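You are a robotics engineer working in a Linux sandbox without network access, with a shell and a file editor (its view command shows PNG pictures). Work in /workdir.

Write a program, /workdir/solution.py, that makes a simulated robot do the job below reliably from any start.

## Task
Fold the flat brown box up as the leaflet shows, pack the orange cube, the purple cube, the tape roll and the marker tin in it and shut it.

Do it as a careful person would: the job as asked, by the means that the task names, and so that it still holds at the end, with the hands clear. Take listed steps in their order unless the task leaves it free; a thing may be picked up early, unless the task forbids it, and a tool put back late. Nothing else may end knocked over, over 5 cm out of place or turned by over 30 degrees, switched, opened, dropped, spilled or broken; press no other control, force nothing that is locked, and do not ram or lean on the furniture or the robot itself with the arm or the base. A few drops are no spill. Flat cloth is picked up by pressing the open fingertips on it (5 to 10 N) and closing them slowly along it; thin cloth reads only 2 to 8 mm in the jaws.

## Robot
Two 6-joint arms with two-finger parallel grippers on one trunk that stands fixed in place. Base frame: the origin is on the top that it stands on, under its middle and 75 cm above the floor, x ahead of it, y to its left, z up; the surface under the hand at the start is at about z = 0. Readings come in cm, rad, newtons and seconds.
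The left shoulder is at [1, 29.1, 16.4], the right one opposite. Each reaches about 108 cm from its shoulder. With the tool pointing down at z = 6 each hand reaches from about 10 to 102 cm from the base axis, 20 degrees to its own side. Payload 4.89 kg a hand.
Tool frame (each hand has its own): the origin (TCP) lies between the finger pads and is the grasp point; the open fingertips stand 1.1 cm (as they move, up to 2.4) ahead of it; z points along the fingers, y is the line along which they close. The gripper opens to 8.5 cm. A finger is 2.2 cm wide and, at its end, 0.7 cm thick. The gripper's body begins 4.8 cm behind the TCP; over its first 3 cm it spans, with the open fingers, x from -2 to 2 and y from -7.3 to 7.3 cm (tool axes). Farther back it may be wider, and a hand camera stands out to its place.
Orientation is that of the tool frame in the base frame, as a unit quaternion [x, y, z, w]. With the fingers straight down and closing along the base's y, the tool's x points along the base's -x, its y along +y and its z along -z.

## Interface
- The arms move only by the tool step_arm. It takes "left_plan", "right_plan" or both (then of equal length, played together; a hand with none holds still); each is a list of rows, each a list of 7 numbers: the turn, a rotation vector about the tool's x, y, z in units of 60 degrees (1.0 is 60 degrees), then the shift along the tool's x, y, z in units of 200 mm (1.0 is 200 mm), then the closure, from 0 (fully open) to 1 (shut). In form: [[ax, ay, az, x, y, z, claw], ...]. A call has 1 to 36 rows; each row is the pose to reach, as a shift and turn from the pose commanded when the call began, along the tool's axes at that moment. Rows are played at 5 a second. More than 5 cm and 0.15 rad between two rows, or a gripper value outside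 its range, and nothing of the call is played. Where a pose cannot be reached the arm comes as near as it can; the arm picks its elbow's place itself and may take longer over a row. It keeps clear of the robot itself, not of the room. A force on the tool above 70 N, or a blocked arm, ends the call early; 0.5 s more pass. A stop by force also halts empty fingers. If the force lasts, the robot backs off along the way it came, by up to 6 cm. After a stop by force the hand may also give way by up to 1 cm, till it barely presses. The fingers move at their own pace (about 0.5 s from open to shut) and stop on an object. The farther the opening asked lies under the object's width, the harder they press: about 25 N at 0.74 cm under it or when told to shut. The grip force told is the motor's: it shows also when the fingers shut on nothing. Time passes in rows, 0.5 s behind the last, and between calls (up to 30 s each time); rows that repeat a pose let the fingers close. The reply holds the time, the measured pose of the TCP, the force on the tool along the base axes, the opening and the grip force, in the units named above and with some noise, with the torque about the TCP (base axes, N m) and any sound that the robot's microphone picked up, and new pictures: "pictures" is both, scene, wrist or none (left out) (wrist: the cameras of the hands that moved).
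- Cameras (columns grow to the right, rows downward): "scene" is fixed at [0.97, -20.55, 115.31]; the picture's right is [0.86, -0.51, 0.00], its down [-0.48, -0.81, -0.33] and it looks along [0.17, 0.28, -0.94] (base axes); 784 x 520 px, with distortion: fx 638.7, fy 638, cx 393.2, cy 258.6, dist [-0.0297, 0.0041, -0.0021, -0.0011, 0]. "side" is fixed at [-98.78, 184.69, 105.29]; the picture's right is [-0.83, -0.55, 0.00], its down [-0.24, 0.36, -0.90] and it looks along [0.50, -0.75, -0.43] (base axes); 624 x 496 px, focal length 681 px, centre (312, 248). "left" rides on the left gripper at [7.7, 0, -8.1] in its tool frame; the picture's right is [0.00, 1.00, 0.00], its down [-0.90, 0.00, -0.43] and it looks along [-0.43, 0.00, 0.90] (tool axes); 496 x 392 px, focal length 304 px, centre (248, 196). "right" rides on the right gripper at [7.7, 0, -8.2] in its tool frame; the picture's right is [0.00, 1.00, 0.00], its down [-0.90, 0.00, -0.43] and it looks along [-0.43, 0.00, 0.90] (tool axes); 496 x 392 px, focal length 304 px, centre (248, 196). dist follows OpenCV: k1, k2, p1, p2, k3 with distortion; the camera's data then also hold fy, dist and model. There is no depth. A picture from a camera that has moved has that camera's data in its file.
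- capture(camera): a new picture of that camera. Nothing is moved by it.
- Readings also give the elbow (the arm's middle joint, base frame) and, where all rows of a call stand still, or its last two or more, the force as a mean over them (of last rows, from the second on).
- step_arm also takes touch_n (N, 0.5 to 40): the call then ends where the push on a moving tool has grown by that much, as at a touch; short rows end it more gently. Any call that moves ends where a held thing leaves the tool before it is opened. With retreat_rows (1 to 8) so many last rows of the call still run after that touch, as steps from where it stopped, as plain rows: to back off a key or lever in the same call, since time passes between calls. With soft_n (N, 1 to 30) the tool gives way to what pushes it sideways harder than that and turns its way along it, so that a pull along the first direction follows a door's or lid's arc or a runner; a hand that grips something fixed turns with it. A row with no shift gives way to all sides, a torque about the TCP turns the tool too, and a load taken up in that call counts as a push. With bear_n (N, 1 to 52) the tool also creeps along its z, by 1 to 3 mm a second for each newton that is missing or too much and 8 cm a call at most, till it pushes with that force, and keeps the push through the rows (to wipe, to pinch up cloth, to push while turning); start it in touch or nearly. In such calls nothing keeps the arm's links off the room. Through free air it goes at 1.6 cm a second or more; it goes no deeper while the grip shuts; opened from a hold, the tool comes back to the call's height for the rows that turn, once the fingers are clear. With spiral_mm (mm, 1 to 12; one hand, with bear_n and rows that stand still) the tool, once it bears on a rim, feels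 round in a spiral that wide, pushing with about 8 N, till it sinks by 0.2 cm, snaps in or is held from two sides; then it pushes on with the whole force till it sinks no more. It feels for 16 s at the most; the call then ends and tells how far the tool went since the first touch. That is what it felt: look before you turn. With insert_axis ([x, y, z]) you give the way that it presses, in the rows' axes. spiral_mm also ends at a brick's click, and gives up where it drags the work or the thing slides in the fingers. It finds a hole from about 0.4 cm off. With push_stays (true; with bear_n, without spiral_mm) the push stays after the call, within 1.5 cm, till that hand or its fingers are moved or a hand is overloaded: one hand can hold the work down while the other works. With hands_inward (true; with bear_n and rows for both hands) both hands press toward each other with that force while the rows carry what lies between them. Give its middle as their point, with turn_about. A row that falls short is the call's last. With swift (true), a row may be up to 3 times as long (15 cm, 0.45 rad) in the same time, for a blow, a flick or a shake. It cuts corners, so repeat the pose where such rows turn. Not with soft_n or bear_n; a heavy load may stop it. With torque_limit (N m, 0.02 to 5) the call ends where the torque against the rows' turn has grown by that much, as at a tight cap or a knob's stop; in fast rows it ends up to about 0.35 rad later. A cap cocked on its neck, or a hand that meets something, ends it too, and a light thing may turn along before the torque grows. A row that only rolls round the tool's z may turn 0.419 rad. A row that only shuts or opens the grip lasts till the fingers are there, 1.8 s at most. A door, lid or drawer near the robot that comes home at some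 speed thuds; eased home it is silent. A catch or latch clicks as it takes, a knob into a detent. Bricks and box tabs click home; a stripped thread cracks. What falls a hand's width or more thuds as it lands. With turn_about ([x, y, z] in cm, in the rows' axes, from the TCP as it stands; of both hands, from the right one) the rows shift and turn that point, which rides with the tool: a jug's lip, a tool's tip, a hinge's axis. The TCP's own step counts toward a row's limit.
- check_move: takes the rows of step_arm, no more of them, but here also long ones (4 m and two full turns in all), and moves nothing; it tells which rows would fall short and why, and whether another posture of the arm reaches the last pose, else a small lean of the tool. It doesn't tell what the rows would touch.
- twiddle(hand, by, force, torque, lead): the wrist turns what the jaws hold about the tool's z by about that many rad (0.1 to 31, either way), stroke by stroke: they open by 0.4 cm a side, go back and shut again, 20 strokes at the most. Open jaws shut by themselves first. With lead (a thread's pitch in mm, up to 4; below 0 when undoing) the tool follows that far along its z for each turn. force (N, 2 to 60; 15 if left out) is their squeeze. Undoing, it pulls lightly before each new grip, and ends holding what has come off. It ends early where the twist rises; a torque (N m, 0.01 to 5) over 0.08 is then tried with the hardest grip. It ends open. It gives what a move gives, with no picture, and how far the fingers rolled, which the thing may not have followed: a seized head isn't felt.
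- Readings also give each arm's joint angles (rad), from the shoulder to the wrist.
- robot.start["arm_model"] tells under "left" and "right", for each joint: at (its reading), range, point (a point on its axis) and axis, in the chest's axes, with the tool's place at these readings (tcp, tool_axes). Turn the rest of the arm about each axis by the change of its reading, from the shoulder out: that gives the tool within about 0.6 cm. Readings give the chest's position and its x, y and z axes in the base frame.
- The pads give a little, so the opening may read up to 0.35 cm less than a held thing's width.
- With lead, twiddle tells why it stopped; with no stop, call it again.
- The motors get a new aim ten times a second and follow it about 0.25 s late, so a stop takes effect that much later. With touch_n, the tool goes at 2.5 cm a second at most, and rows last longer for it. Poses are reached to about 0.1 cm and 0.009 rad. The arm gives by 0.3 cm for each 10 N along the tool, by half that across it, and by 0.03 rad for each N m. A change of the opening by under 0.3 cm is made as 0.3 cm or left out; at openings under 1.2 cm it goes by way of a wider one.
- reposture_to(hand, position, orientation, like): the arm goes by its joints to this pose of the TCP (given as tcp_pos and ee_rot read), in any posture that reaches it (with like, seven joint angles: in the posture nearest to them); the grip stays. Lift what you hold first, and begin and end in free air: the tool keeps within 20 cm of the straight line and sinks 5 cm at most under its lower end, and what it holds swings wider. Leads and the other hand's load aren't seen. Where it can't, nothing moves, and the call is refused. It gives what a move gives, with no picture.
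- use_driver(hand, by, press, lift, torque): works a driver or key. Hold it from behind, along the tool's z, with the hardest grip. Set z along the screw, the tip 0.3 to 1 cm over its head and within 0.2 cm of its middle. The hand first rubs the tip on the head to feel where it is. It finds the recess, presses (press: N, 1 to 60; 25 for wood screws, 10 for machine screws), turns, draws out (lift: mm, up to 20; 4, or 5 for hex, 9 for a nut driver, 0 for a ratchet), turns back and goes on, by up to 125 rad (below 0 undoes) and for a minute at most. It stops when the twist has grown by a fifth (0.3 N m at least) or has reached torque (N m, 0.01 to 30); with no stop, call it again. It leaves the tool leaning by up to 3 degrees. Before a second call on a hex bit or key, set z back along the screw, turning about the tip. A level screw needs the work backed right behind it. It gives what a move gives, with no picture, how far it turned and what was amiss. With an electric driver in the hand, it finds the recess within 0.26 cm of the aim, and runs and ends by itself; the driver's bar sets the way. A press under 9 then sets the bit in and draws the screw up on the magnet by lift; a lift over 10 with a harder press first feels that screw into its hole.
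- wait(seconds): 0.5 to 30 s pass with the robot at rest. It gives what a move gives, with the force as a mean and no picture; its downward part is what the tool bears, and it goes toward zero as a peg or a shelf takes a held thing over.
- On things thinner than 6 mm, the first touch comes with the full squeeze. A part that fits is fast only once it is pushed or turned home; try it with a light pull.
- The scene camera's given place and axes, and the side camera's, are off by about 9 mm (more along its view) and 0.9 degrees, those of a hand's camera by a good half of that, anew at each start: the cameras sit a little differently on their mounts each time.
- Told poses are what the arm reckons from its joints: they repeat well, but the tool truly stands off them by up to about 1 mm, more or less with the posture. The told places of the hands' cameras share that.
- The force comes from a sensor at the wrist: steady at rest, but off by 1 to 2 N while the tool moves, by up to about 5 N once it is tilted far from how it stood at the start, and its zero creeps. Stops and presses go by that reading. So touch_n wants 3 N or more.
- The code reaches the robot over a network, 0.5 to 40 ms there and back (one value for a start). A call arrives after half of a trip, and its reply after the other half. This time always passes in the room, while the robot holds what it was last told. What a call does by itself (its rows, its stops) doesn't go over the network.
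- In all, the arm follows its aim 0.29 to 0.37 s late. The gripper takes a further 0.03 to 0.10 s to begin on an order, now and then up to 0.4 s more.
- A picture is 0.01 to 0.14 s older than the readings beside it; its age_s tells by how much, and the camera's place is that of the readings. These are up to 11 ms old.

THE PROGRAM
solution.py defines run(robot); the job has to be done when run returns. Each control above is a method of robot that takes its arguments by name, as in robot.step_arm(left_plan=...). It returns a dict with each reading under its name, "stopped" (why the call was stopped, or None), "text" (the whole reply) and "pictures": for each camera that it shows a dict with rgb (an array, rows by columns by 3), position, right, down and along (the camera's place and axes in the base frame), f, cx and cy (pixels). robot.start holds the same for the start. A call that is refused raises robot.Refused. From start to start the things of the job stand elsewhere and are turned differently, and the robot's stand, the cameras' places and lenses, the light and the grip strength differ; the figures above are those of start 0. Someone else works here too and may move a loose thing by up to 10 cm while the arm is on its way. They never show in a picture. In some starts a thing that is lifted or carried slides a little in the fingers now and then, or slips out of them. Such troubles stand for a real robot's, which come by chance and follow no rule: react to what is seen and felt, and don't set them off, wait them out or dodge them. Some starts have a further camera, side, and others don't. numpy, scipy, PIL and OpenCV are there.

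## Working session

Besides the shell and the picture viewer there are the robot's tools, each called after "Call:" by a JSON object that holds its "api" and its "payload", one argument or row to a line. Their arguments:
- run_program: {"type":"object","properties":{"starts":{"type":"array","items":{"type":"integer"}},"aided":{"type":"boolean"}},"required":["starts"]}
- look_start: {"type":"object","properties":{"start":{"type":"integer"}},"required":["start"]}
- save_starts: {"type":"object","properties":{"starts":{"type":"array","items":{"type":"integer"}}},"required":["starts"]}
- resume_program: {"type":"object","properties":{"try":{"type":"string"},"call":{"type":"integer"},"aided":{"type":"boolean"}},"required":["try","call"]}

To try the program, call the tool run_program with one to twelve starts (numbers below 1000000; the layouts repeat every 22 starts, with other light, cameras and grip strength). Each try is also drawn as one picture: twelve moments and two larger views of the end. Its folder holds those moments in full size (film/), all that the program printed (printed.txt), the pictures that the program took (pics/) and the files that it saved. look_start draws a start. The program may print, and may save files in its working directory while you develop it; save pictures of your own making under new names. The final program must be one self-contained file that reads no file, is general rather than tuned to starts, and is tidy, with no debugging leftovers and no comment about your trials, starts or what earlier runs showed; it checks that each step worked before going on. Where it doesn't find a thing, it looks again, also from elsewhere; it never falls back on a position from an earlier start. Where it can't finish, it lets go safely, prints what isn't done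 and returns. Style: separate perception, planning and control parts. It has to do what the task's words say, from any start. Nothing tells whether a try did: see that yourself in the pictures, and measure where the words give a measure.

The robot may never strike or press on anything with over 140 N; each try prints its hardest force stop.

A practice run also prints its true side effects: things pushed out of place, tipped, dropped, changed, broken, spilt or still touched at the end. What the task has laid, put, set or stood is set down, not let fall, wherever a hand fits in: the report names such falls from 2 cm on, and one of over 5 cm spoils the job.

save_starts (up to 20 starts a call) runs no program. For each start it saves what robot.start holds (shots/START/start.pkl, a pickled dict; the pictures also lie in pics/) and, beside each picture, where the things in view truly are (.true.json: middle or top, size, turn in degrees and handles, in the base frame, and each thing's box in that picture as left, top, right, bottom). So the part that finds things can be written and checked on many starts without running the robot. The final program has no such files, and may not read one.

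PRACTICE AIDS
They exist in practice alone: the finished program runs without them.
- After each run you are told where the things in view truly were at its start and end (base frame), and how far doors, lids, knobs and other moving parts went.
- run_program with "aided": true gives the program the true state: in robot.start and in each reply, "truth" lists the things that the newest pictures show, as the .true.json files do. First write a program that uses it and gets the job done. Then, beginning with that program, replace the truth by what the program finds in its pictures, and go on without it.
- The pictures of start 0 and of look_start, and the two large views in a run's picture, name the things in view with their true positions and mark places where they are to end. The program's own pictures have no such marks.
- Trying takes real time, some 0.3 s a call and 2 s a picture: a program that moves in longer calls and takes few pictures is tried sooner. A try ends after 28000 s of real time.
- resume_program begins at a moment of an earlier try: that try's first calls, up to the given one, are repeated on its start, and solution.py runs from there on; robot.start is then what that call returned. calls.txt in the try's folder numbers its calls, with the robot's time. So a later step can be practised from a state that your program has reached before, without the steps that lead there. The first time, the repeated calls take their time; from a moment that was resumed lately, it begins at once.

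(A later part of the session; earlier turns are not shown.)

Call:
{"api": "run_program", "payload": {
  "starts": [98,102,103,94,107,93,101,89,91,92,97,109]
}}

```text
start 98: the program ran to its end; ended at 1151 s after 459 calls; force stops 0; side effects: none; picture: runs/111_start98/film.png
truly, at the start (base frame, cm): flat brown box middle [14.0, 23.5, 0.2], turned 14.0 degrees; orange cube middle [30.3, -19.7, 2.1], turned -104.0 degrees; flat brown box inside top [13.9, 23.7, 0.3], turned 14.0 degrees; purple cube middle [27.0, -28.5, 2.1], turned -116.0 degrees; tape roll middle [20.5, -16.0, 1.4], turned -111.0 degrees; marker tin middle [17.2, -24.8, 1.9], turned -111.0 degrees; flat box leaflet middle [47.7, 15.4, 13.3], turned -93.0 degrees; violet test lamp middle [48.6, -38.6, 4.2], turned 142.0 degrees; mailer box lid middle [79.0, 5.3, 7.5], turned to -0.0 degrees (shut 0.0, open 125.0); test lamp switch middle [46.7, -41.1, 3.0], turned to 7.0 degrees (shut -7.0, open 7.0); tracker power switch middle [49.5, -55.0, 5.1], turned to -7.0 degrees (shut -7.0, open 7.0); blue marker box middle [71.5, -47.0, 3.4], turned -102.0 degrees; log key middle [49.5, -60.0, 4.8], slid to -0.0 (shut 0.0, open 0.5); large mailer box middle [82.2, 5.2, 4.1], turned -91.0 degrees; calibration key middle [49.5, -65.0, 4.8], slid to -0.0 (shut 0.0, open 0.5); record key middle [49.5, -70.0, 4.8], slid to -0.0 (shut 0.0, open 0.5)
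truly, at the end (base frame, cm): flat brown box middle [19.1, 11.2, 0.2], turned 169.0 degrees; orange cube middle [22.3, 6.8, 2.0], turned 19.0 degrees; flat brown box inside top [19.0, 11.0, 0.3], turned 169.0 degrees; purple cube middle [14.8, 8.1, 2.0], turned 4.0 degrees; tape roll middle [23.4, 14.1, 1.3], turned -177.0 degrees; marker tin middle [16.0, 15.4, 1.8], turned -132.0 degrees; flat brown box left front ear middle [27.2, 19.4, 2.7], turned to 89.6 degrees (shut 90.0, open 0.0); flat brown box wall top middle [20.8, 20.6, 5.2], turned to 88.9 degrees (shut 90.0, open 0.0); flat brown box front wall middle [20.9, 20.9, 2.7], turned to 89.4 degrees (shut 90.0, open 0.0); flat brown box inner wall middle [20.8, 20.2, 2.7], turned to 90.3 degrees (shut 90.0, open 0.0); flat brown box lid flap middle [20.6, 19.4, 2.4], turned to 103.3 degrees (shut 90.0, open 0.0); flat brown box right front ear middle [14.4, 21.8, 2.7], turned to 89.6 degrees (shut 90.0, open 0.0); flat brown box left side middle [28.3, 9.4, 2.7], turned to 89.5 degrees (shut 90.0, open 0.0); flat brown box left lid wing middle [27.9, 9.3, 2.8], turned to 87.9 degrees (shut 90.0, open 0.0); flat brown box lid middle [19.0, 10.7, 4.8], turned to 91.8 degrees (shut 90.0, open 0.0); flat box leaflet middle [47.7, 15.4, 13.3], turned -93.0 degrees
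truly, parts that move: mailer box lid turns from 0 (shut) to 125 (open) degrees: -0 at the start, -0 to -0 on the way, -0 at the end; test lamp switch turns from -7 (shut) to 7 (open) degrees: 7 at the start, 7 to 7 on the way, 7 at the end; tracker power switch turns from -7 (shut) to 7 (open) degrees: -7 at the start, -7 to -7 on the way, -7 at the end; log key slides from 0 (shut) to 5 (open) mm: -0 at the start, -0 to -0 on the way, -0 at the end; calibration key slides from 0 (shut) to 5 (open) mm: -0 at the start, -0 to -0 on the way, -0 at the end; record key slides from 0 (shut) to 5 (open) mm: -0 at the start, -0 to -0 on the way, -0 at the end; flat brown box right side turns from 90 (shut) to 0 (open) degrees: 0 at the start, 0 to 143.2 on the way, 89.4 at the end; flat brown box right front ear turns from 90 (shut) to 0 (open) degrees: -0 at the start, -19.5 to 147.8 on the way, 89.6 at the end
The box is folded, packed and shut.
real 1951.2006213665009

start 102: the program ran to its end; ended at 1167 s after 452 calls; force stops 0; side effects: none; picture: runs/111_start102/film.png
truly, at the start (base frame, cm): flat brown box middle [19.0, 16.0, 0.2], turned 18.0 degrees; orange cube middle [25.2, -19.3, 2.1], turned -87.0 degrees; flat brown box inside top [19.0, 16.2, 0.3], turned 18.0 degrees; purple cube middle [24.5, -28.7, 2.1], turned -99.0 degrees; tape roll middle [14.8, -18.5, 1.4], turned -94.0 degrees; marker tin middle [14.1, -27.9, 1.9], turned -94.0 degrees; flat box leaflet middle [49.1, 17.1, 13.3], turned -76.0 degrees; test lamp switch middle [46.7, -41.1, 3.0], turned to 7.0 degrees (shut -7.0, open 7.0); tracker power switch middle [49.5, -55.0, 5.1], turned to -7.0 degrees (shut -7.0, open 7.0); violet test lamp middle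 [48.6, -38.6, 4.2], turned 142.0 degrees; flat brown box right front ear middle [34.2, 7.8, 0.2], turned to -0.0 degrees (shut 90.0, open 0.0); log key middle [49.5, -60.0, 4.8], slid to -0.0 (shut 0.0, open 0.5); calibration key middle [49.5, -65.0, 4.8], slid to -0.0 (shut 0.0, open 0.5); flat brown box inner wall middle [24.6, -1.2, 0.2], turned to 0.0 degrees (shut 90.0, open 0.0); flat brown box wall top middle [23.7, 1.5, 0.2], turned to -0.0 degrees (shut 90.0, open 0.0); flat brown box front wall middle [22.8, 4.2, 0.2], turned to -0.0 degrees (shut 90.0, open 0.0)
truly, at the end (base frame, cm): flat brown box middle [24.0, 13.0, 0.2], turned -171.0 degrees; orange cube middle [27.1, 17.5, 2.0], turned 55.0 degrees; flat brown box inside top [24.0, 12.9, 0.3], turned -171.0 degrees; purple cube middle [19.5, 16.0, 2.0], turned -126.0 degrees; tape roll middle [28.4, 10.1, 1.3], turned 25.0 degrees; marker tin middle [20.9, 8.8, 1.8], turned 176.0 degrees; flat brown box left front ear middle [28.8, 23.6, 2.7], turned to 89.6 degrees (shut 90.0, open 0.0); flat brown box wall top middle [22.4, 22.5, 5.2], turned to 89.9 degrees (shut 90.0, open 0.0); flat brown box front wall middle [22.4, 22.8, 2.7], turned to 89.4 degrees (shut 90.0, open 0.0); flat brown box inner wall middle [22.5, 22.1, 2.7], turned to 89.3 degrees (shut 90.0, open 0.0); flat brown box lid flap middle [22.6, 21.3, 2.4], turned to 103.3 degrees (shut 90.0, open 0.0); flat brown box left side middle [33.3, 14.6, 2.7], turned to 89.5 degrees (shut 90.0, open 0.0); flat brown box left lid wing middle [32.9, 14.3, 2.8], turned to 87.9 degrees (shut 90.0, open 0.0); flat brown box lid middle [24.1, 12.6, 4.8], turned to 91.8 degrees (shut 90.0, open 0.0); flat brown box right lid wing middle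 [15.2, 11.4, 2.8], turned to 88.7 degrees (shut 90.0, open 0.0); flat brown box right side middle [14.7, 11.5, 2.7], turned to 89.5 degrees (shut 90.0, open 0.0)
truly, parts that move: test lamp switch turns from -7 (shut) to 7 (open) degrees: 7 at the start, 7 to 7 on the way, 7 at the end; tracker power switch turns from -7 (shut) to 7 (open) degrees: -7 at the start, -7 to -7 on the way, -7 at the end; flat brown box right front ear turns from 90 (shut) to 0 (open) degrees: -0 at the start, -18.6 to 144.4 on the way, 89.6 at the end; log key slides from 0 (shut) to 5 (open) mm: -0 at the start, -0 to -0 on the way, -0 at the end; calibration key slides from 0 (shut) to 5 (open) mm: -0 at the start, -0 to -0 on the way, -0 at the end; flat brown box inner wall turns from 90 (shut) to 0 (open) degrees: 0 at the start, -1 to 123 on the way, 89.3 at the end; flat brown box wall top turns from 90 (shut) to 0 (open) degrees: -0 at the start, -0 to 93.2 on the way, 89.9 at the end; flat brown box front wall turns from 90 (shut) to 0 (open) degrees: -0 at the start, -0 to 90.8 on the way, 89.4 at the end
RETRY the left hand did not reach its pose
The box is folded, packed and shut.
real 1888.1117384433746

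start 103: the program ran to its end; ended at 1306 s after 488 calls; force stops 0; side effects: none; picture: runs/111_start103/film.png
truly, at the start (base frame, cm): flat brown box middle [11.8, 20.0, 0.2], turned 13.0 degrees; orange cube middle [17.8, -19.5, 2.1], turned 16.0 degrees; flat brown box inside top [11.7, 20.2, 0.3], turned 13.0 degrees; purple cube middle [27.1, -18.0, 2.1], turned 4.0 degrees; marker tin middle [28.7, -28.4, 1.9], turned 9.0 degrees; tracker power switch middle [44.5, -55.0, 5.1], turned to -7.0 degrees (shut -7.0, open 7.0); test lamp switch middle [41.7, -41.1, 3.0], turned to 7.0 degrees (shut -7.0, open 7.0); violet test lamp middle [43.6, -38.6, 4.2], turned 142.0 degrees; flat box leaflet middle [41.2, 19.2, 13.3], turned -104.0 degrees; log key middle [44.5, -60.0, 4.8], slid to -0.0 (shut 0.0, open 0.5); mailer box lid middle [74.0, 5.3, 7.5], turned to -0.0 degrees (shut 0.0, open 125.0); blue marker box middle [66.5, -47.0, 3.4], turned -102.0 degrees; calibration key middle [44.5, -65.0, 4.8], slid to -0.0 (shut 0.0, open 0.5); record key middle [44.5, -70.0, 4.8], slid to -0.0 (shut 0.0, open 0.5); large mailer box middle [77.2, 5.2, 4.1], turned -91.0 degrees; flat brown box right front ear middle [26.1, 10.4, 0.2], turned to -0.0 degrees (shut 90.0, open 0.0)
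truly, at the end (base frame, cm): flat brown box middle [15.7, 7.1, 0.2], turned 179.0 degrees; orange cube middle [19.4, 10.6, 2.0], turned 89.0 degrees; flat brown box inside top [15.7, 7.0, 0.3], turned 179.0 degrees; purple cube middle [11.8, 11.0, 2.0], turned -136.0 degrees; tape roll middle [19.3, 3.4, 1.3], turned 102.0 degrees; marker tin middle [11.6, 3.6, 1.8], turned 62.0 degrees; flat brown box wall top middle [15.9, 16.7, 5.2], turned to 84.4 degrees (shut 90.0, open 0.0); flat brown box front wall middle [15.9, 17.1, 2.7], turned to 89.5 degrees (shut 90.0, open 0.0); flat brown box inner wall middle [15.9, 16.3, 2.8], turned to 94.8 degrees (shut 90.0, open 0.0); flat brown box lid flap middle [15.9, 15.5, 2.4], turned to 103.3 degrees (shut 90.0, open 0.0); flat brown box right front ear middle [9.4, 16.9, 2.7], turned to 89.6 degrees (shut 90.0, open 0.0); flat brown box left side middle [25.1, 6.9, 2.7], turned to 89.5 degrees (shut 90.0, open 0.0); flat brown box left lid wing middle [24.7, 6.7, 2.8], turned to 87.9 degrees (shut 90.0, open 0.0); flat brown box lid middle [15.7, 6.7, 4.8], turned to 91.8 degrees (shut 90.0, open 0.0); flat box leaflet middle [41.2, 19.2, 13.3], turned -104.0 degrees; flat brown box right lid wing middle [6.7, 7.2, 2.8], turned to 88.9 degrees (shut 90.0, open 0.0)
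truly, parts that move: tracker power switch turns from -7 (shut) to 7 (open) degrees: -7 at the start, -7 to -7 on the way, -7 at the end; test lamp switch turns from -7 (shut) to 7 (open) degrees: 7 at the start, 7 to 7 on the way, 7 at the end; log key slides from 0 (shut) to 5 (open) mm: -0 at the start, -0 to -0 on the way, -0 at the end; mailer box lid turns from 0 (shut) to 125 (open) degrees: -0 at the start, -0 to -0 on the way, -0 at the end; calibration key slides from 0 (shut) to 5 (open) mm: -0 at the start, -0 to -0 on the way, -0 at the end; record key slides from 0 (shut) to 5 (open) mm: -0 at the start, -0 to -0 on the way, -0 at the end; flat brown box right front ear turns from 90 (shut) to 0 (open) degrees: -0 at the start, -19.6 to 148.7 on the way, 89.6 at the end; flat brown box right side turns from 90 (shut) to 0 (open) degrees: 0 at the start, 0 to 143.3 on the way, 88.9 at the end
RETRY the left hand did not reach its pose
The box is folded, packed and shut.
real 2025.8883090019226

start 94: the program ran to its end; ended at 1149 s after 457 calls; force stops 0; side effects: none; picture: runs/111_start94/film.png
truly, at the start (base frame, cm): flat brown box middle [15.5, 23.1, 0.2], turned 14.0 degrees; orange cube middle [20.5, -7.6, 2.1], turned -13.0 degrees; flat brown box inside top [15.4, 23.2, 0.3], turned 14.0 degrees; purple cube middle [29.3, -10.9, 2.1], turned -25.0 degrees; tape roll middle [16.9, -17.5, 1.4], turned -20.0 degrees; marker tin middle [25.7, -20.7, 1.9], turned -20.0 degrees; flat box leaflet middle [56.1, 19.0, 13.3], turned -90.0 degrees; violet test lamp middle [48.6, -38.6, 4.2], turned 142.0 degrees; test lamp switch middle [46.7, -41.1, 3.0], turned to 7.0 degrees (shut -7.0, open 7.0); mailer box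 lid middle [79.0, 5.3, 7.5], turned to -0.0 degrees (shut 0.0, open 125.0); tracker power switch middle [49.5, -55.0, 5.1], turned to -7.0 degrees (shut -7.0, open 7.0); large mailer box middle [82.2, 5.2, 4.1], turned -91.0 degrees; blue marker box middle [71.5, -47.0, 3.4], turned -102.0 degrees; flat brown box right front ear middle [30.1, 13.9, 0.2], turned to -0.0 degrees (shut 90.0, open 0.0); goods tray middle [23.0, -14.4, 0.7], turned -20.0 degrees; flat brown box right side middle [27.0, 26.0, 0.2], turned to 0.0 degrees (shut 90.0, open 0.0)
truly, at the end (base frame, cm): flat brown box middle [32.0, 30.2, 0.2], turned 174.0 degrees; orange cube middle [36.0, 33.5, 2.0], turned -66.0 degrees; flat brown box inside top [32.0, 30.1, 0.3], turned 174.0 degrees; purple cube middle [25.9, 27.8, 2.0], turned -110.0 degrees; marker tin middle [28.7, 34.2, 1.8], turned -95.0 degrees; flat brown box wall top middle [32.9, 39.8, 5.2], turned to 89.1 degrees (shut 90.0, open 0.0); flat brown box front wall middle [33.0, 40.1, 2.7], turned to 89.4 degrees (shut 90.0, open 0.0); flat brown box inner wall middle [32.9, 39.4, 2.7], turned to 90.1 degrees (shut 90.0, open 0.0); flat brown box lid flap middle [32.8, 38.5, 2.4], turned to 103.3 degrees (shut 90.0, open 0.0); flat brown box right front ear middle [26.5, 40.4, 2.7], turned to 89.6 degrees (shut 90.0, open 0.0); flat brown box left side middle [41.4, 29.3, 2.7], turned to 89.5 degrees (shut 90.0, open 0.0); flat brown box left lid wing middle [41.0, 29.1, 2.8], turned to 87.9 degrees (shut 90.0, open 0.0); flat brown box lid middle [32.0, 29.8, 4.8], turned to 91.8 degrees (shut 90.0, open 0.0); small white box middle [53.1, 55.1, 3.4], turned -90.0 degrees; flat brown box right lid wing middle [23.0, 30.9,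 2.8], turned to 88.9 degrees (shut 90.0, open 0.0); flat brown box right side middle [22.6, 31.1, 2.7], turned to 89.5 degrees (shut 90.0, open 0.0)
truly, parts that move: test lamp switch turns from -7 (shut) to 7 (open) degrees: 7 at the start, 7 to 7 on the way, 7 at the end; mailer box lid turns from 0 (shut) to 125 (open) degrees: -0 at the start, -0 to -0 on the way, -0 at the end; tracker power switch turns from -7 (shut) to 7 (open) degrees: -7 at the start, -7 to -7 on the way, -7 at the end; flat brown box right front ear turns from 90 (shut) to 0 (open) degrees: -0 at the start, -19.8 to 145.4 on the way, 89.6 at the end; flat brown box right side turns from 90 (shut) to 0 (open) degrees: 0 at the start, 0 to 143.3 on the way, 89.5 at the end; flat brown box right back ear turns from 90 (shut) to 0 (open) degrees: 0 at the start, -19.8 to 147.3 on the way, 85.6 at the end; flat brown box right lid wing turns from 90 (shut) to 0 (open) degrees: 0 at the start, 0 to 148.9 on the way, 88.9 at the end; flat brown box front wall turns from 90 (shut) to 0 (open) degrees: -0 at the start, -0 to 91.2 on the way, 89.4 at the end
RETRY the left hand's move ended early (stopped in row 22 (left hand): the held thing left the tool; the commanded pose is now the measured one)
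The box is folded, packed and shut.
real 1823.9208765029907

start 107: the program ran to its end; ended at 1144 s after 469 calls; force stops 0; side effects: none; picture: runs/111_start107/film.png
truly, at the start (base frame, cm): flat brown box middle [18.4, 19.6, 0.2], turned -5.0 degrees; orange cube middle [15.0, -26.0, 2.1], turned 110.0 degrees; flat brown box inside top [18.4, 19.8, 0.3], turned -5.0 degrees; purple cube middle [12.9, -16.8, 2.1], turned 98.0 degrees; tape roll middle [25.2, -23.7, 1.4], turned 103.0 degrees; marker tin middle [23.2, -14.5, 1.9], turned 103.0 degrees; flat box leaflet middle [46.7, 18.6, 13.3], turned -83.0 degrees; blue marker box middle [71.5, -47.0, 3.4], turned -102.0 degrees; tracker power switch middle [49.5, -55.0, 5.1], turned to -7.0 degrees (shut -7.0, open 7.0); log key middle [49.5, -60.0, 4.8], slid to -0.0 (shut 0.0, open 0.5); violet test lamp middle [48.6, -38.6, 4.2], turned 142.0 degrees; calibration key middle [49.5, -65.0, 4.8], slid to -0.0 (shut 0.0, open 0.5); flat brown box right front ear middle [29.2, 6.1, 0.2], turned to -0.0 degrees (shut 90.0, open 0.0); flat brown box right side middle [30.2, 18.6, 0.2], turned to 0.0 degrees (shut 90.0, open 0.0); flat brown box right back ear middle [31.3, 30.9, 0.2], turned to 0.0 degrees (shut 90.0, open 0.0); mailer box lid middle [79.0, 5.3, 7.5], turned to -0.0 degrees (shut 0.0, open 125.0)
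truly, at the end (base frame, cm): flat brown box middle [21.1, 13.1, 0.2], turned 165.0 degrees; orange cube middle [23.9, 8.5, 2.0], turned -106.0 degrees; flat brown box inside top [21.0, 12.9, 0.3], turned 165.0 degrees; purple cube middle [25.8, 15.6, 2.0], turned 15.0 degrees; tape roll middle [16.6, 10.6, 1.3], turned -19.0 degrees; marker tin middle [18.5, 17.7, 1.8], turned 150.0 degrees; flat brown box left front ear middle [29.9, 20.6, 2.7], turned to 89.6 degrees (shut 90.0, open 0.0); flat brown box wall top middle [23.6, 22.3, 5.2], turned to 88.0 degrees (shut 90.0, open 0.0); flat brown box front wall middle [23.7, 22.6, 2.7], turned to 89.4 degrees (shut 90.0, open 0.0); flat brown box inner wall middle [23.5, 21.9, 2.7], turned to 91.2 degrees (shut 90.0, open 0.0); flat brown box lid flap middle [23.3, 21.1, 2.4], turned to 103.3 degrees (shut 90.0, open 0.0); flat brown box right front ear middle [17.3, 24.0, 2.7], turned to 89.6 degrees (shut 90.0, open 0.0); flat box leaflet middle [46.7, 18.6, 13.3], turned -83.0 degrees; flat brown box left side middle [30.1, 10.6, 2.7], turned to 89.6 degrees (shut 90.0, open 0.0); flat brown box left lid wing middle [29.7, 10.5, 2.8], turned to 87.9 degrees (shut 90.0, open 0.0); flat brown box lid middle [20.9, 12.6, 4.8], turned to 91.8 degrees (shut 90.0, open 0.0)
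truly, parts that move: tracker power switch turns from -7 (shut) to 7 (open) degrees: -7 at the start, -7 to -7 on the way, -7 at the end; log key slides from 0 (shut) to 5 (open) mm: -0 at the start, -0 to -0 on the way, -0 at the end; calibration key slides from 0 (shut) to 5 (open) mm: -0 at the start, -0 to -0 on the way, -0 at the end; flat brown box right front ear turns from 90 (shut) to 0 (open) degrees: -0 at the start, -19 to 145.4 on the way, 89.6 at the end; flat brown box right side turns from 90 (shut) to 0 (open) degrees: 0 at the start, 0 to 143 on the way, 89.1 at the end; flat brown box right back ear turns from 90 (shut) to 0 (open) degrees: 0 at the start, -19 to 148.6 on the way, 85.4 at the end; mailer box lid turns from 0 (shut) to 125 (open) degrees: -0 at the start, -0 to -0 on the way, -0 at the end; flat brown box back wall turns from 90 (shut) to 0 (open) degrees: -0 at the start, -0.9 to 90.5 on the way, 90.5 at the end
RETRY the orange cube is not between the fingers
The box is folded, packed and shut.
real 1852.0122187137604

start 93: the program ran to its end; ended at 1114 s after 452 calls; force stops 0; side effects: none; picture: runs/111_start93/film.png
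truly, at the start (base frame, cm): flat brown box middle [12.0, 17.7, 0.2], turned -13.0 degrees; orange cube middle [17.5, -17.6, 2.1], turned 7.0 degrees; flat brown box inside top [12.0, 17.9, 0.3], turned -13.0 degrees; purple cube middle [26.9, -17.6, 2.1], turned -5.0 degrees; tape roll middle [17.4, -28.1, 1.4], turned 0.0 degrees; marker tin middle [26.8, -28.1, 1.9], turned 0.0 degrees; tracker power switch middle [49.5, -60.0, 5.1], turned to -7.0 degrees (shut -7.0, open 7.0); flat box leaflet middle [51.5, 14.0, 13.3], turned -88.0 degrees; test lamp switch middle [46.7, -46.1, 3.0], turned to 7.0 degrees (shut -7.0, open 7.0); violet test lamp middle [48.6, -43.6, 4.2], turned 142.0 degrees; log key middle [49.5, -65.0, 4.8], slid to -0.0 (shut 0.0, open 0.5); blue marker box middle [71.5, -52.0, 3.4], turned -102.0 degrees; calibration key middle [49.5, -70.0, 4.8], slid to -0.0 (shut 0.0, open 0.5); record key middle [49.5, -75.0, 4.8], slid to -0.0 (shut 0.0, open 0.5); mailer box lid middle [79.0, 0.3, 7.5], turned to -0.0 degrees (shut 0.0, open 125.0); large mailer box middle [82.2, 0.2, 4.1], turned -91.0 degrees
truly, at the end (base frame, cm): flat brown box middle [24.8, 15.1, 0.2], turned 174.0 degrees; orange cube middle [28.2, 11.1, 2.0], turned -141.0 degrees; flat brown box inside top [24.8, 15.0, 0.3], turned 174.0 degrees; purple cube middle [20.9, 12.0, 2.0], turned -156.0 degrees; tape roll middle [29.0, 18.3, 1.3], turned -174.0 degrees; marker tin middle [21.5, 19.2, 1.8], turned -84.0 degrees; flat brown box left front ear middle [32.3, 24.0, 2.7], turned to 89.6 degrees (shut 90.0, open 0.0); flat brown box wall top middle [25.9, 24.7, 5.2], turned to 90.0 degrees (shut 90.0, open 0.0); flat brown box front wall middle [25.9, 25.0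, 2.7], turned to 89.4 degrees (shut 90.0, open 0.0); flat brown box inner wall middle [25.8, 24.3, 2.7], turned to 89.1 degrees (shut 90.0, open 0.0); flat brown box lid flap middle [25.7, 23.4, 2.4], turned to 103.3 degrees (shut 90.0, open 0.0); flat brown box right front ear middle [19.4, 25.4, 2.7], turned to 89.6 degrees (shut 90.0, open 0.0); flat brown box left side middle [34.2, 14.1, 2.7], turned to 89.5 degrees (shut 90.0, open 0.0); flat brown box left lid wing middle [33.8, 14.0, 2.8], turned to 87.9 degrees (shut 90.0, open 0.0); flat brown box lid middle [24.8, 14.7, 4.8], turned to 91.8 degrees (shut 90.0, open 0.0); flat brown box right lid wing middle [15.8, 15.9, 2.8], turned to 87.9 degrees (shut 90.0, open 0.0)
truly, parts that move: tracker power switch turns from -7 (shut) to 7 (open) degrees: -7 at the start, -7 to -7 on the way, -7 at the end; test lamp switch turns from -7 (shut) to 7 (open) degrees: 7 at the start, 7 to 7 on the way, 7 at the end; log key slides from 0 (shut) to 5 (open) mm: -0 at the start, -0 to -0 on the way, -0 at the end; calibration key slides from 0 (shut) to 5 (open) mm: -0 at the start, -0 to -0 on the way, -0 at the end; record key slides from 0 (shut) to 5 (open) mm: -0 at the start, -0 to -0 on the way, -0 at the end; mailer box lid turns from 0 (shut) to 125 (open) degrees: -0 at the start, -0 to -0 on the way, -0 at the end; flat brown box right back ear turns from 90 (shut) to 0 (open) degrees: 0 at the start, -21.4 to 148.7 on the way, 85.5 at the end; flat brown box right side turns from 90 (shut) to 0 (open) degrees: 0 at the start, 0 to 143.9 on the way, 89.2 at the end
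The box is folded, packed and shut.
real 1776.8277685642242

start 101: the program ran to its end; ended at 1176 s after 470 calls; force stops 1, the hardest at 70 N; side effects: none; picture: runs/111_start101/film.png
truly, at the start (base frame, cm): flat brown box middle [11.4, 20.6, 0.2], turned 10.0 degrees; orange cube middle [13.1, -25.5, 2.1], turned 102.0 degrees; flat brown box inside top [11.4, 20.8, 0.3], turned 10.0 degrees; purple cube middle [12.3, -16.1, 2.1], turned 90.0 degrees; tape roll middle [23.6, -24.6, 1.4], turned 95.0 degrees; marker tin middle [22.8, -15.2, 1.9], turned 95.0 degrees; mailer box lid middle [74.0, 0.3, 7.5], turned to -0.0 degrees (shut 0.0, open 125.0); flat box leaflet middle [46.7, 19.4, 13.3], turned -86.0 degrees; large mailer box middle [77.2, 0.2, 4.1], turned -91.0 degrees; blue marker box middle [66.5, -52.0, 3.4], turned -102.0 degrees; violet test lamp middle [43.6, -43.6, 4.2], turned 142.0 degrees; tracker power switch middle [44.5, -60.0, 5.1], turned to -7.0 degrees (shut -7.0, open 7.0); test lamp switch middle [41.7, -46.1, 3.0], turned to 7.0 degrees (shut -7.0, open 7.0); calibration key middle [44.5, -70.0, 4.8], slid to -0.0 (shut 0.0, open 0.5); record key middle [44.5, -75.0, 4.8], slid to -0.0 (shut 0.0, open 0.5)
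truly, at the end (base frame, cm): flat brown box middle [21.9, 15.2, 0.2], turned 159.0 degrees; orange cube middle [24.3, 10.3, 2.0], turned -171.0 degrees; flat brown box inside top [21.8, 15.1, 0.3], turned 159.0 degrees; purple cube middle [26.5, 17.3, 2.0], turned 23.0 degrees; tape roll middle [17.0, 13.0, 1.3], turned 28.0 degrees; marker tin middle [19.7, 19.9, 1.8], turned -34.0 degrees; flat brown box wall top middle [25.2, 24.2, 5.2], turned to 86.6 degrees (shut 90.0, open 0.0); flat brown box left front ear middle [31.3, 21.9, 2.7], turned to 89.6 degrees (shut 90.0, open 0.0); flat brown box front wall middle [25.4, 24.5, 2.7], turned to 89.4 degrees (shut 90.0, open 0.0); flat brown box inner wall middle [25.1, 23.8, 2.7], turned to 92.5 degrees (shut 90.0, open 0.0); flat brown box lid flap middle [24.8, 23.0, 2.4], turned to 103.3 degrees (shut 90.0, open 0.0); flat box leaflet middle [46.7, 19.4, 13.3], turned -86.0 degrees; flat brown box left side middle [30.7, 11.9, 2.7], turned to 89.5 degrees (shut 90.0, open 0.0); flat brown box left lid wing middle [30.3, 11.9, 2.8], turned to 87.9 degrees (shut 90.0, open 0.0); flat brown box lid middle [21.7, 14.8, 4.8], turned to 91.8 degrees (shut 90.0, open 0.0); flat brown box right lid wing middle [13.4, 18.2, 2.8], turned to 88.9 degrees (shut 90.0, open 0.0)
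truly, parts that move: mailer box lid turns from 0 (shut) to 125 (open) degrees: -0 at the start, -0 to -0 on the way, -0 at the end; tracker power switch turns from -7 (shut) to 7 (open) degrees: -7 at the start, -7 to -7 on the way, -7 at the end; test lamp switch turns from -7 (shut) to 7 (open) degrees: 7 at the start, 7 to 7 on the way, 7 at the end; calibration key slides from 0 (shut) to 5 (open) mm: -0 at the start, -0 to -0 on the way, -0 at the end; record key slides from 0 (shut) to 5 (open) mm: -0 at the start, -0 to -0 on the way, -0 at the end; flat brown box right side turns from 90 (shut) to 0 (open) degrees: 0 at the start, 0 to 144.7 on the way, 89.8 at the end; flat brown box right back ear turns from 90 (shut) to 0 (open) degrees: 0 at the start, -23.4 to 144.7 on the way, 86.2 at the end; flat brown box right front ear turns from 90 (shut) to 0 (open) degrees: -0 at the start, -23.5 to 145.2 on the way, 89.6 at the end
The box is folded, packed and shut.
real 1884.5540461540222

start 89: the program ran to its end; ended at 1220 s after 479 calls; force stops 0; side effects: none; picture: runs/111_start89/film.png
truly, at the start (base frame, cm): flat brown box middle [15.1, 22.5, 0.2], turned 17.0 degrees; orange cube middle [14.8, -15.2, 2.1], turned 10.0 degrees; flat brown box inside top [15.0, 22.6, 0.3], turned 17.0 degrees; purple cube middle [24.1, -14.8, 2.1], turned -2.0 degrees; tape roll middle [15.2, -25.7, 1.4], turned 3.0 degrees; marker tin middle [24.6, -25.2, 1.9], turned 3.0 degrees; mailer box lid middle [79.0, 5.3, 7.5], turned to -0.0 degrees (shut 0.0, open 125.0); violet test lamp middle [48.6, -38.6, 4.2], turned 142.0 degrees; blue marker box middle [71.5, -47.0, 3.4], turned -102.0 degrees; flat box leaflet middle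 [44.9, 27.0, 13.3], turned -84.0 degrees; tracker power switch middle [49.5, -55.0, 5.1], turned to -7.0 degrees (shut -7.0, open 7.0); large mailer box middle [82.2, 5.2, 4.1], turned -91.0 degrees; log key middle [49.5, -60.0, 4.8], slid to -0.0 (shut 0.0, open 0.5); flat brown box right front ear middle [30.2, 14.1, 0.2], turned to -0.0 degrees (shut 90.0, open 0.0); small white box middle [53.1, 55.1, 3.4], turned -90.0 degrees
truly, at the end (base frame, cm): flat brown box middle [19.8, 11.1, 0.2], turned 180.0 degrees; orange cube middle [23.6, 15.0, 2.0], turned 90.0 degrees; flat brown box inside top [19.8, 10.9, 0.3], turned 180.0 degrees; purple cube middle [15.7, 14.9, 2.0], turned -135.0 degrees; tape roll middle [23.5, 7.6, 1.3], turned -79.0 degrees; marker tin middle [16.1, 7.6, 1.8], turned 15.0 degrees; flat brown box left front ear middle [26.3, 20.6, 2.7], turned to 89.6 degrees (shut 90.0, open 0.0); flat brown box wall top middle [19.8, 20.7, 5.2], turned to 88.3 degrees (shut 90.0, open 0.0); flat brown box front wall middle [19.8, 21.0, 2.7], turned to 89.4 degrees (shut 90.0, open 0.0); flat brown box inner wall middle [19.8, 20.3, 2.7], turned to 90.9 degrees (shut 90.0, open 0.0); flat brown box lid flap middle [19.8, 19.4, 2.4], turned to 103.3 degrees (shut 90.0, open 0.0); flat brown box left side middle [29.2, 11.0, 2.7], turned to 89.5 degrees (shut 90.0, open 0.0); flat brown box left lid wing middle [28.8, 10.8, 2.8], turned to 87.9 degrees (shut 90.0, open 0.0); flat brown box lid middle [19.8, 10.6, 4.8], turned to 91.8 degrees (shut 90.0, open 0.0); flat box leaflet middle [44.9, 27.0, 13.3], turned -84.0 degrees; flat brown box right lid wing middle [10.8, 10.9, 2.8], turned to 88.7 degrees (shut 90.0, open 0.0)
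truly, parts that move: mailer box lid turns from 0 (shut) to 125 (open) degrees: -0 at the start, -0 to -0 on the way, -0 at the end; tracker power switch turns from -7 (shut) to 7 (open) degrees: -7 at the start, -7 to -7 on the way, -7 at the end; log key slides from 0 (shut) to 5 (open) mm: -0 at the start, -0 to -0 on the way, -0 at the end; flat brown box right front ear turns from 90 (shut) to 0 (open) degrees: -0 at the start, -16.5 to 146.7 on the way, 89.6 at the end; flat brown box right side turns from 90 (shut) to 0 (open) degrees: 0 at the start, 0 to 142.1 on the way, 89.1 at the end; flat brown box right back ear turns from 90 (shut) to 0 (open) degrees: 0 at the start, -16.4 to 146.8 on the way, 85.3 at the end; flat brown box right lid wing turns from 90 (shut) to 0 (open) degrees: 0 at the start, 0 to 148.7 on the way, 88.7 at the end; table scale tare button slides from 0 (shut) to 2 (open) mm: -0 at the start, -0 to -0 on the way, -0 at the end
RETRY the orange cube is not between the fingers
The box is folded, packed and shut.
real 2049.4270939826965

start 91: the program ran to its end; ended at 1277 s after 474 calls; force stops 0; side effects: none; picture: runs/111_start91/film.png
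truly, at the start (base frame, cm): flat brown box middle [7.5, -21.3, 0.2], turned 28.0 degrees; orange cube middle [9.4, -75.4, 2.1], turned -179.0 degrees; flat brown box inside top [7.4, -21.1, 0.3], turned 28.0 degrees; purple cube middle [0.1, -74.4, 2.1], turned 169.0 degrees; tape roll middle [10.6, -65.0, 1.4], turned 174.0 degrees; marker tin middle [1.2, -63.9, 1.9], turned 174.0 degrees; flat box leaflet middle [40.3, -17.3, 13.3], turned -96.0 degrees; mailer box lid middle [74.0, -39.7, 7.5], turned to -0.0 degrees (shut 0.0, open 125.0); small white box middle [48.1, 10.1, 3.4], turned -90.0 degrees; large mailer box middle [77.2, -39.8, 4.1], turned -91.0 degrees; violet test lamp middle [43.6, -83.6, 4.2], turned 142.0 degrees; flat brown box right side middle [18.0, -15.6, 0.2], turned to 0.0 degrees (shut 90.0, open 0.0); test lamp switch middle [41.7, -86.1, 3.0], turned to 7.0 degrees (shut -7.0, open 7.0); flat brown box right back ear middle [12.1, -4.7, 0.2], turned to 0.0 degrees (shut 90.0, open 0.0); flat brown box right front ear middle [23.9, -26.6, 0.2], turned to -0.0 degrees (shut 90.0, open 0.0); blue marker box middle [66.5, -92.0, 3.4], turned -102.0 degrees
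truly, at the end (base frame, cm): flat brown box middle [18.8, 11.2, 0.2], turned 169.0 degrees; orange cube middle [21.9, 6.8, 2.0], turned 34.0 degrees; flat brown box inside top [18.8, 11.0, 0.3], turned 169.0 degrees; purple cube middle [14.3, 8.3, 2.0], turned 4.0 degrees; tape roll middle [23.1, 14.4, 1.3], turned 72.0 degrees; marker tin middle [15.6, 15.7, 1.8], turned -101.0 degrees; flat brown box wall top middle [20.6, 20.6, 5.2], turned to 86.7 degrees (shut 90.0, open 0.0); flat brown box front wall middle [20.6, 20.9, 2.7], turned to 89.4 degrees (shut 90.0, open 0.0); flat brown box inner wall middle [20.5, 20.2, 2.7], turned to 92.5 degrees (shut 90.0, open 0.0); flat brown box lid flap middle [20.3, 19.4, 2.4], turned to 103.3 degrees (shut 90.0, open 0.0); flat brown box left side middle [28.1, 9.4, 2.7], turned to 89.5 degrees (shut 90.0, open 0.0); flat brown box left lid wing middle [27.6, 9.3, 2.8], turned to 87.9 degrees (shut 90.0, open 0.0); flat brown box lid middle [18.7, 10.7, 4.8], turned to 91.8 degrees (shut 90.0, open 0.0); table scale tare button middle [19.4, 37.0, 1.9], slid to -0.0 (shut 0.0, open 0.2); table scale middle [28.0, 42.5, 0.9], turned -90.0 degrees; flat brown box right lid wing middle [9.9, 12.6, 2.8], turned to 88.9 degrees (shut 90.0, open 0.0)
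truly, parts that move: mailer box lid turns from 0 (shut) to 125 (open) degrees: -0 at the start, -0 to -0 on the way, -0 at the end; flat brown box right side turns from 90 (shut) to 0 (open) degrees: 0 at the start, 0 to 144.9 on the way, 89.5 at the end; test lamp switch turns from -7 (shut) to 7 (open) degrees: 7 at the start, 7 to 7 on the way, 7 at the end; flat brown box right back ear turns from 90 (shut) to 0 (open) degrees: 0 at the start, -24.1 to 143.5 on the way, 88.6 at the end; flat brown box right front ear turns from 90 (shut) to 0 (open) degrees: -0 at the start, -24.2 to 144 on the way, 89.6 at the end; table scale tare button slides from 0 (shut) to 2 (open) mm: -0 at the start, -0 to -0 on the way, -0 at the end; flat brown box inner wall turns from 90 (shut) to 0 (open) degrees: 0 at the start, -3.9 to 122 on the way, 92.5 at the end; flat brown box front wall turns from 90 (shut) to 0 (open) degrees: -0 at the start, -0 to 91 on the way, 89.4 at the end
The box is folded, packed and shut.
real 2047.3804199695587

start 92: the program ran to its end; ended at 1227 s after 471 calls; force stops 0; side effects: none; picture: runs/111_start92/film.png
truly, at the start (base frame, cm): flat brown box middle [14.8, 20.1, 0.2], turned 6.0 degrees; orange cube middle [22.8, -24.4, 2.1], turned 152.0 degrees; flat brown box inside top [14.8, 20.3, 0.3], turned 6.0 degrees; purple cube middle [15.1, -19.0, 2.1], turned 140.0 degrees; tape roll middle [28.8, -15.8, 1.4], turned 145.0 degrees; marker tin middle [21.1, -10.4, 1.9], turned 145.0 degrees; violet test lamp middle [48.6, -38.6, 4.2], turned 142.0 degrees; test lamp switch middle [46.7, -41.1, 3.0], turned to 7.0 degrees (shut -7.0, open 7.0); flat box leaflet middle [45.1, 23.4, 13.3], turned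 -87.0 degrees; blue marker box middle [71.5, -47.0, 3.4], turned -102.0 degrees; mailer box lid middle [79.0, 5.3, 7.5], turned to -0.0 degrees (shut 0.0, open 125.0); flat brown box right side middle [26.7, 21.4, 0.2], turned to 0.0 degrees (shut 90.0, open 0.0); goods tray middle [22.1, -17.2, 0.7], turned 145.0 degrees; flat brown box right front ear middle [27.9, 8.9, 0.2], turned to -0.0 degrees (shut 90.0, open 0.0); flat brown box right back ear middle [25.4, 33.7, 0.2], turned to 0.0 degrees (shut 90.0, open 0.0); small white box middle [53.1, 55.1, 3.4], turned -90.0 degrees
truly, at the end (base frame, cm): flat brown box middle [16.1, 19.1, 0.2], turned -124.0 degrees; orange cube middle [21.2, 20.2, 2.0], turned 86.0 degrees; flat brown box inside top [16.2, 19.0, 0.3], turned -124.0 degrees; purple cube middle [15.1, 24.2, 2.0], turned 116.0 degrees; tape roll middle [17.0, 13.9, 1.3], turned 119.0 degrees; marker tin middle [11.1, 18.0, 1.8], turned -138.0 degrees; flat brown box right front ear middle [4.5, 19.0, 2.7], turned to 89.6 degrees (shut 90.0, open 0.0); flat brown box wall top middle [8.1, 24.4, 5.2], turned to 88.5 degrees (shut 90.0, open 0.0); flat brown box front wall middle [7.9, 24.6, 2.7], turned to 89.4 degrees (shut 90.0, open 0.0); flat brown box inner wall middle [8.5, 24.2, 2.7], turned to 90.7 degrees (shut 90.0, open 0.0); flat brown box lid flap middle [9.2, 23.7, 2.4], turned to 103.3 degrees (shut 90.0, open 0.0); flat brown box left front ear middle [11.8, 29.8, 2.7], turned to 89.6 degrees (shut 90.0, open 0.0); flat brown box right side middle [10.8, 11.3, 2.7], turned to 89.5 degrees (shut 90.0, open 0.0); flat brown box right lid wing middle [11.2, 11.5, 2.8], turned to 87.9 degrees (shut 90.0, open 0.0); flat brown box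 lid middle [16.5, 18.8, 4.8], turned to 91.8 degrees (shut 90.0, open 0.0); flat brown box left lid wing middle [21.3, 26.4, 2.8], turned to 89.1 degrees (shut 90.0, open 0.0)
truly, parts that move: test lamp switch turns from -7 (shut) to 7 (open) degrees: 7 at the start, 7 to 7 on the way, 7 at the end; mailer box lid turns from 0 (shut) to 125 (open) degrees: -0 at the start, -0 to -0 on the way, -0 at the end; flat brown box right side turns from 90 (shut) to 0 (open) degrees: 0 at the start, 0 to 142.9 on the way, 89.5 at the end; flat brown box right front ear turns from 90 (shut) to 0 (open) degrees: -0 at the start, -18.8 to 146.5 on the way, 89.6 at the end; flat brown box right back ear turns from 90 (shut) to 0 (open) degrees: 0 at the start, -18.8 to 148.3 on the way, 89.9 at the end; flat brown box right lid wing turns from 90 (shut) to 0 (open) degrees: 0 at the start, 0 to 120.2 on the way, 87.9 at the end; flat brown box lid turns from 90 (shut) to 0 (open) degrees: 0 at the start, -3.9 to 117.8 on the way, 91.8 at the end; table scale tare button slides from 0 (shut) to 2 (open) mm: -0 at the start, -0 to -0 on the way, -0 at the end
The box is folded, packed and shut.
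real 2051.6179535388947

start 97: the program ran to its end; ended at 1283 s after 498 calls; force stops 0; side effects: none; picture: runs/111_start97/film.png
truly, at the start (base frame, cm): flat brown box middle [10.7, 21.8, 0.2], turned -11.0 degrees; orange cube middle [-0.6, -24.9, 2.1], turned 85.0 degrees; purple cube middle [1.3, -15.7, 2.1], turned 73.0 degrees; tape roll middle [9.7, -27.0, 1.4], turned 78.0 degrees; marker tin middle [11.6, -17.8, 1.9], turned 78.0 degrees; blue marker box middle [66.5, -52.0, 3.4], turned -102.0 degrees; mailer box lid middle [74.0, 0.3, 7.5], turned to -0.0 degrees (shut 0.0, open 125.0); violet test lamp middle [43.6, -43.6, 4.2], turned 142.0 degrees; test lamp switch middle [41.7, -46.1, 3.0], turned to 7.0 degrees (shut -7.0, open 7.0); tracker power switch middle [44.5, -60.0, 5.1], turned to -7.0 degrees (shut -7.0, open 7.0); large mailer box middle [77.2, 0.2, 4.1], turned -91.0 degrees; log key middle [44.5, -65.0, 4.8], slid to -0.0 (shut 0.0, open 0.5); flat box leaflet middle [40.9, 11.4, 13.3], turned -97.0 degrees; calibration key middle [44.5, -70.0, 4.8], slid to -0.0 (shut 0.0, open 0.5); record key middle [44.5, -75.0, 4.8], slid to -0.0 (shut 0.0, open 0.5)
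truly, at the end (base frame, cm): flat brown box middle [13.1, 18.0, 0.2], turned -129.0 degrees; orange cube middle [18.4, 18.5, 2.0], turned -99.0 degrees; flat brown box inside top [13.3, 17.8, 0.3], turned -129.0 degrees; purple cube middle [7.7, 17.2, 2.0], turned 96.0 degrees; tape roll middle [13.6, 12.8, 1.3], turned -133.0 degrees; marker tin middle [12.5, 23.2, 1.8], turned 137.0 degrees; flat brown box right front ear middle [1.6, 19.0, 2.7], turned to 89.6 degrees (shut 90.0, open 0.0); flat brown box wall top middle [5.7, 24.0, 5.2], turned to 89.8 degrees (shut 90.0, open 0.0); flat brown box front wall middle [5.4, 24.2, 2.7], turned to 89.4 degrees (shut 90.0, open 0.0); flat brown box inner wall middle [6.0, 23.8, 2.7], turned to 89.4 degrees (shut 90.0, open 0.0); flat brown box left front ear middle [9.8, 29.0, 2.7], turned to 89.6 degrees (shut 90.0, open 0.0); flat brown box right side middle [7.2, 10.6, 2.7], turned to 89.5 degrees (shut 90.0, open 0.0); flat brown box right lid wing middle [7.6, 10.8, 2.8], turned to 87.9 degrees (shut 90.0, open 0.0); flat brown box lid middle [13.5, 17.7, 4.8], turned to 91.8 degrees (shut 90.0, open 0.0); flat brown box left lid wing middle [19.0, 24.8, 2.8], turned to 89.0 degrees (shut 90.0, open 0.0); flat brown box left side middle [19.1, 25.3, 2.7], turned to 89.5 degrees (shut 90.0, open 0.0)
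truly, parts that move: mailer box lid turns from 0 (shut) to 125 (open) degrees: -0 at the start, -0 to -0 on the way, -0 at the end; test lamp switch turns from -7 (shut) to 7 (open) degrees: 7 at the start, 7 to 7 on the way, 7 at the end; tracker power switch turns from -7 (shut) to 7 (open) degrees: -7 at the start, -7 to -7 on the way, -7 at the end; log key slides from 0 (shut) to 5 (open) mm: -0 at the start, -0 to -0 on the way, -0 at the end; calibration key slides from 0 (shut) to 5 (open) mm: -0 at the start, -0 to -0 on the way, -0 at the end; record key slides from 0 (shut) to 5 (open) mm: -0 at the start, -0 to -0 on the way, -0 at the end; flat brown box right back ear turns from 90 (shut) to 0 (open) degrees: 0 at the start, -22.3 to 148.6 on the way, 89.9 at the end; flat brown box right side turns from 90 (shut) to 0 (open) degrees: 0 at the start, 0 to 144.2 on the way, 89.5 at the end
The box is folded, packed and shut.
real 2226.874913930893

start 109: the program ran to its end; ended at 1288 s after 482 calls; force stops 0; side effects: none; picture: runs/111_start109/film.png
truly, at the start (base frame, cm): flat brown box middle [7.9, -20.7, 0.2], turned -19.0 degrees; orange cube middle [14.8, -75.0, 2.1], turned 176.0 degrees; flat brown box inside top [8.0, -20.6, 0.3], turned -19.0 degrees; purple cube middle [5.5, -73.2, 2.1], turned 164.0 degrees; tape roll middle [16.8, -64.7, 1.4], turned 169.0 degrees; marker tin middle [7.6, -62.9, 1.9], turned 169.0 degrees; flat box leaflet middle [39.8, -16.9, 13.3], turned -94.0 degrees; violet test lamp middle [43.6, -83.6, 4.2], turned 142.0 degrees; test lamp switch middle [41.7, -86.1, 3.0], turned to 7.0 degrees (shut -7.0, open 7.0); small white box middle [48.1, 10.1, 3.4], turned -90.0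 degrees; flat brown box right lid wing middle [26.4, -1.1, 0.2], turned to 0.0 degrees (shut 90.0, open 0.0); mailer box lid middle [74.0, -39.7, 7.5], turned to -0.0 degrees (shut 0.0, open 125.0); tracker power switch middle [44.5, -100.0, 5.1], turned to -7.0 degrees (shut -7.0, open 7.0); blue marker box middle [66.5, -92.0, 3.4], turned -102.0 degrees; flat brown box right back ear middle [23.3, -13.0, 0.2], turned to 0.0 degrees (shut 90.0, open 0.0); goods tray middle [11.2, -68.7, 0.7], turned 169.0 degrees
truly, at the end (base frame, cm): flat brown box middle [19.0, 11.2, 0.2], turned 170.0 degrees; orange cube middle [23.4, 14.2, 2.0], turned 34.0 degrees; flat brown box inside top [19.0, 11.0, 0.3], turned 170.0 degrees; purple cube middle [15.9, 15.5, 2.0], turned 35.0 degrees; tape roll middle [22.1, 6.8, 1.3], turned -26.0 degrees; marker tin middle [14.6, 8.2, 1.8], turned -160.0 degrees; flat brown box left front ear middle [27.2, 19.4, 2.7], turned to 89.6 degrees (shut 90.0, open 0.0); flat brown box wall top middle [20.8, 20.6, 5.2], turned to 87.4 degrees (shut 90.0, open 0.0); flat brown box front wall middle [20.8, 20.9, 2.7], turned to 89.4 degrees (shut 90.0, open 0.0); flat brown box inner wall middle [20.7, 20.2, 2.7], turned to 91.7 degrees (shut 90.0, open 0.0); flat brown box lid flap middle [20.5, 19.4, 2.4], turned to 103.3 degrees (shut 90.0, open 0.0); flat brown box right front ear middle [14.4, 21.8, 2.7], turned to 89.6 degrees (shut 90.0, open 0.0); flat brown box left side middle [28.3, 9.5, 2.7], turned to 89.5 degrees (shut 90.0, open 0.0); flat brown box left lid wing middle [27.9, 9.3, 2.8], turned to 87.9 degrees (shut 90.0, open 0.0); flat brown box lid middle [18.9, 10.7, 4.8], turned to 91.8 degrees (shut 90.0, open 0.0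); table scale tare button middle [19.4, 37.0, 1.9], slid to -0.0 (shut 0.0, open 0.2)
truly, parts that move: test lamp switch turns from -7 (shut) to 7 (open) degrees: 7 at the start, 7 to 7 on the way, 7 at the end; flat brown box right lid wing turns from 90 (shut) to 0 (open) degrees: 0 at the start, 0 to 148.9 on the way, 89 at the end; mailer box lid turns from 0 (shut) to 125 (open) degrees: -0 at the start, -0 to -0 on the way, -0 at the end; tracker power switch turns from -7 (shut) to 7 (open) degrees: -7 at the start, -7 to -7 on the way, -7 at the end; flat brown box right back ear turns from 90 (shut) to 0 (open) degrees: 0 at the start, -20.5 to 144.9 on the way, 85.9 at the end; log key slides from 0 (shut) to 5 (open) mm: -0 at the start, -0 to -0 on the way, -0 at the end; table scale tare button slides from 0 (shut) to 2 (open) mm: -0 at the start, -0 to -0 on the way, -0 at the end; flat brown box lid flap turns from 90 (shut) to 0 (open) degrees: 0 at the start, 0 to 172 on the way, 103.3 at the end
RETRY the marker tin is not between the fingers
The box is folded, packed and shut.
real 2067.4127418994904
```

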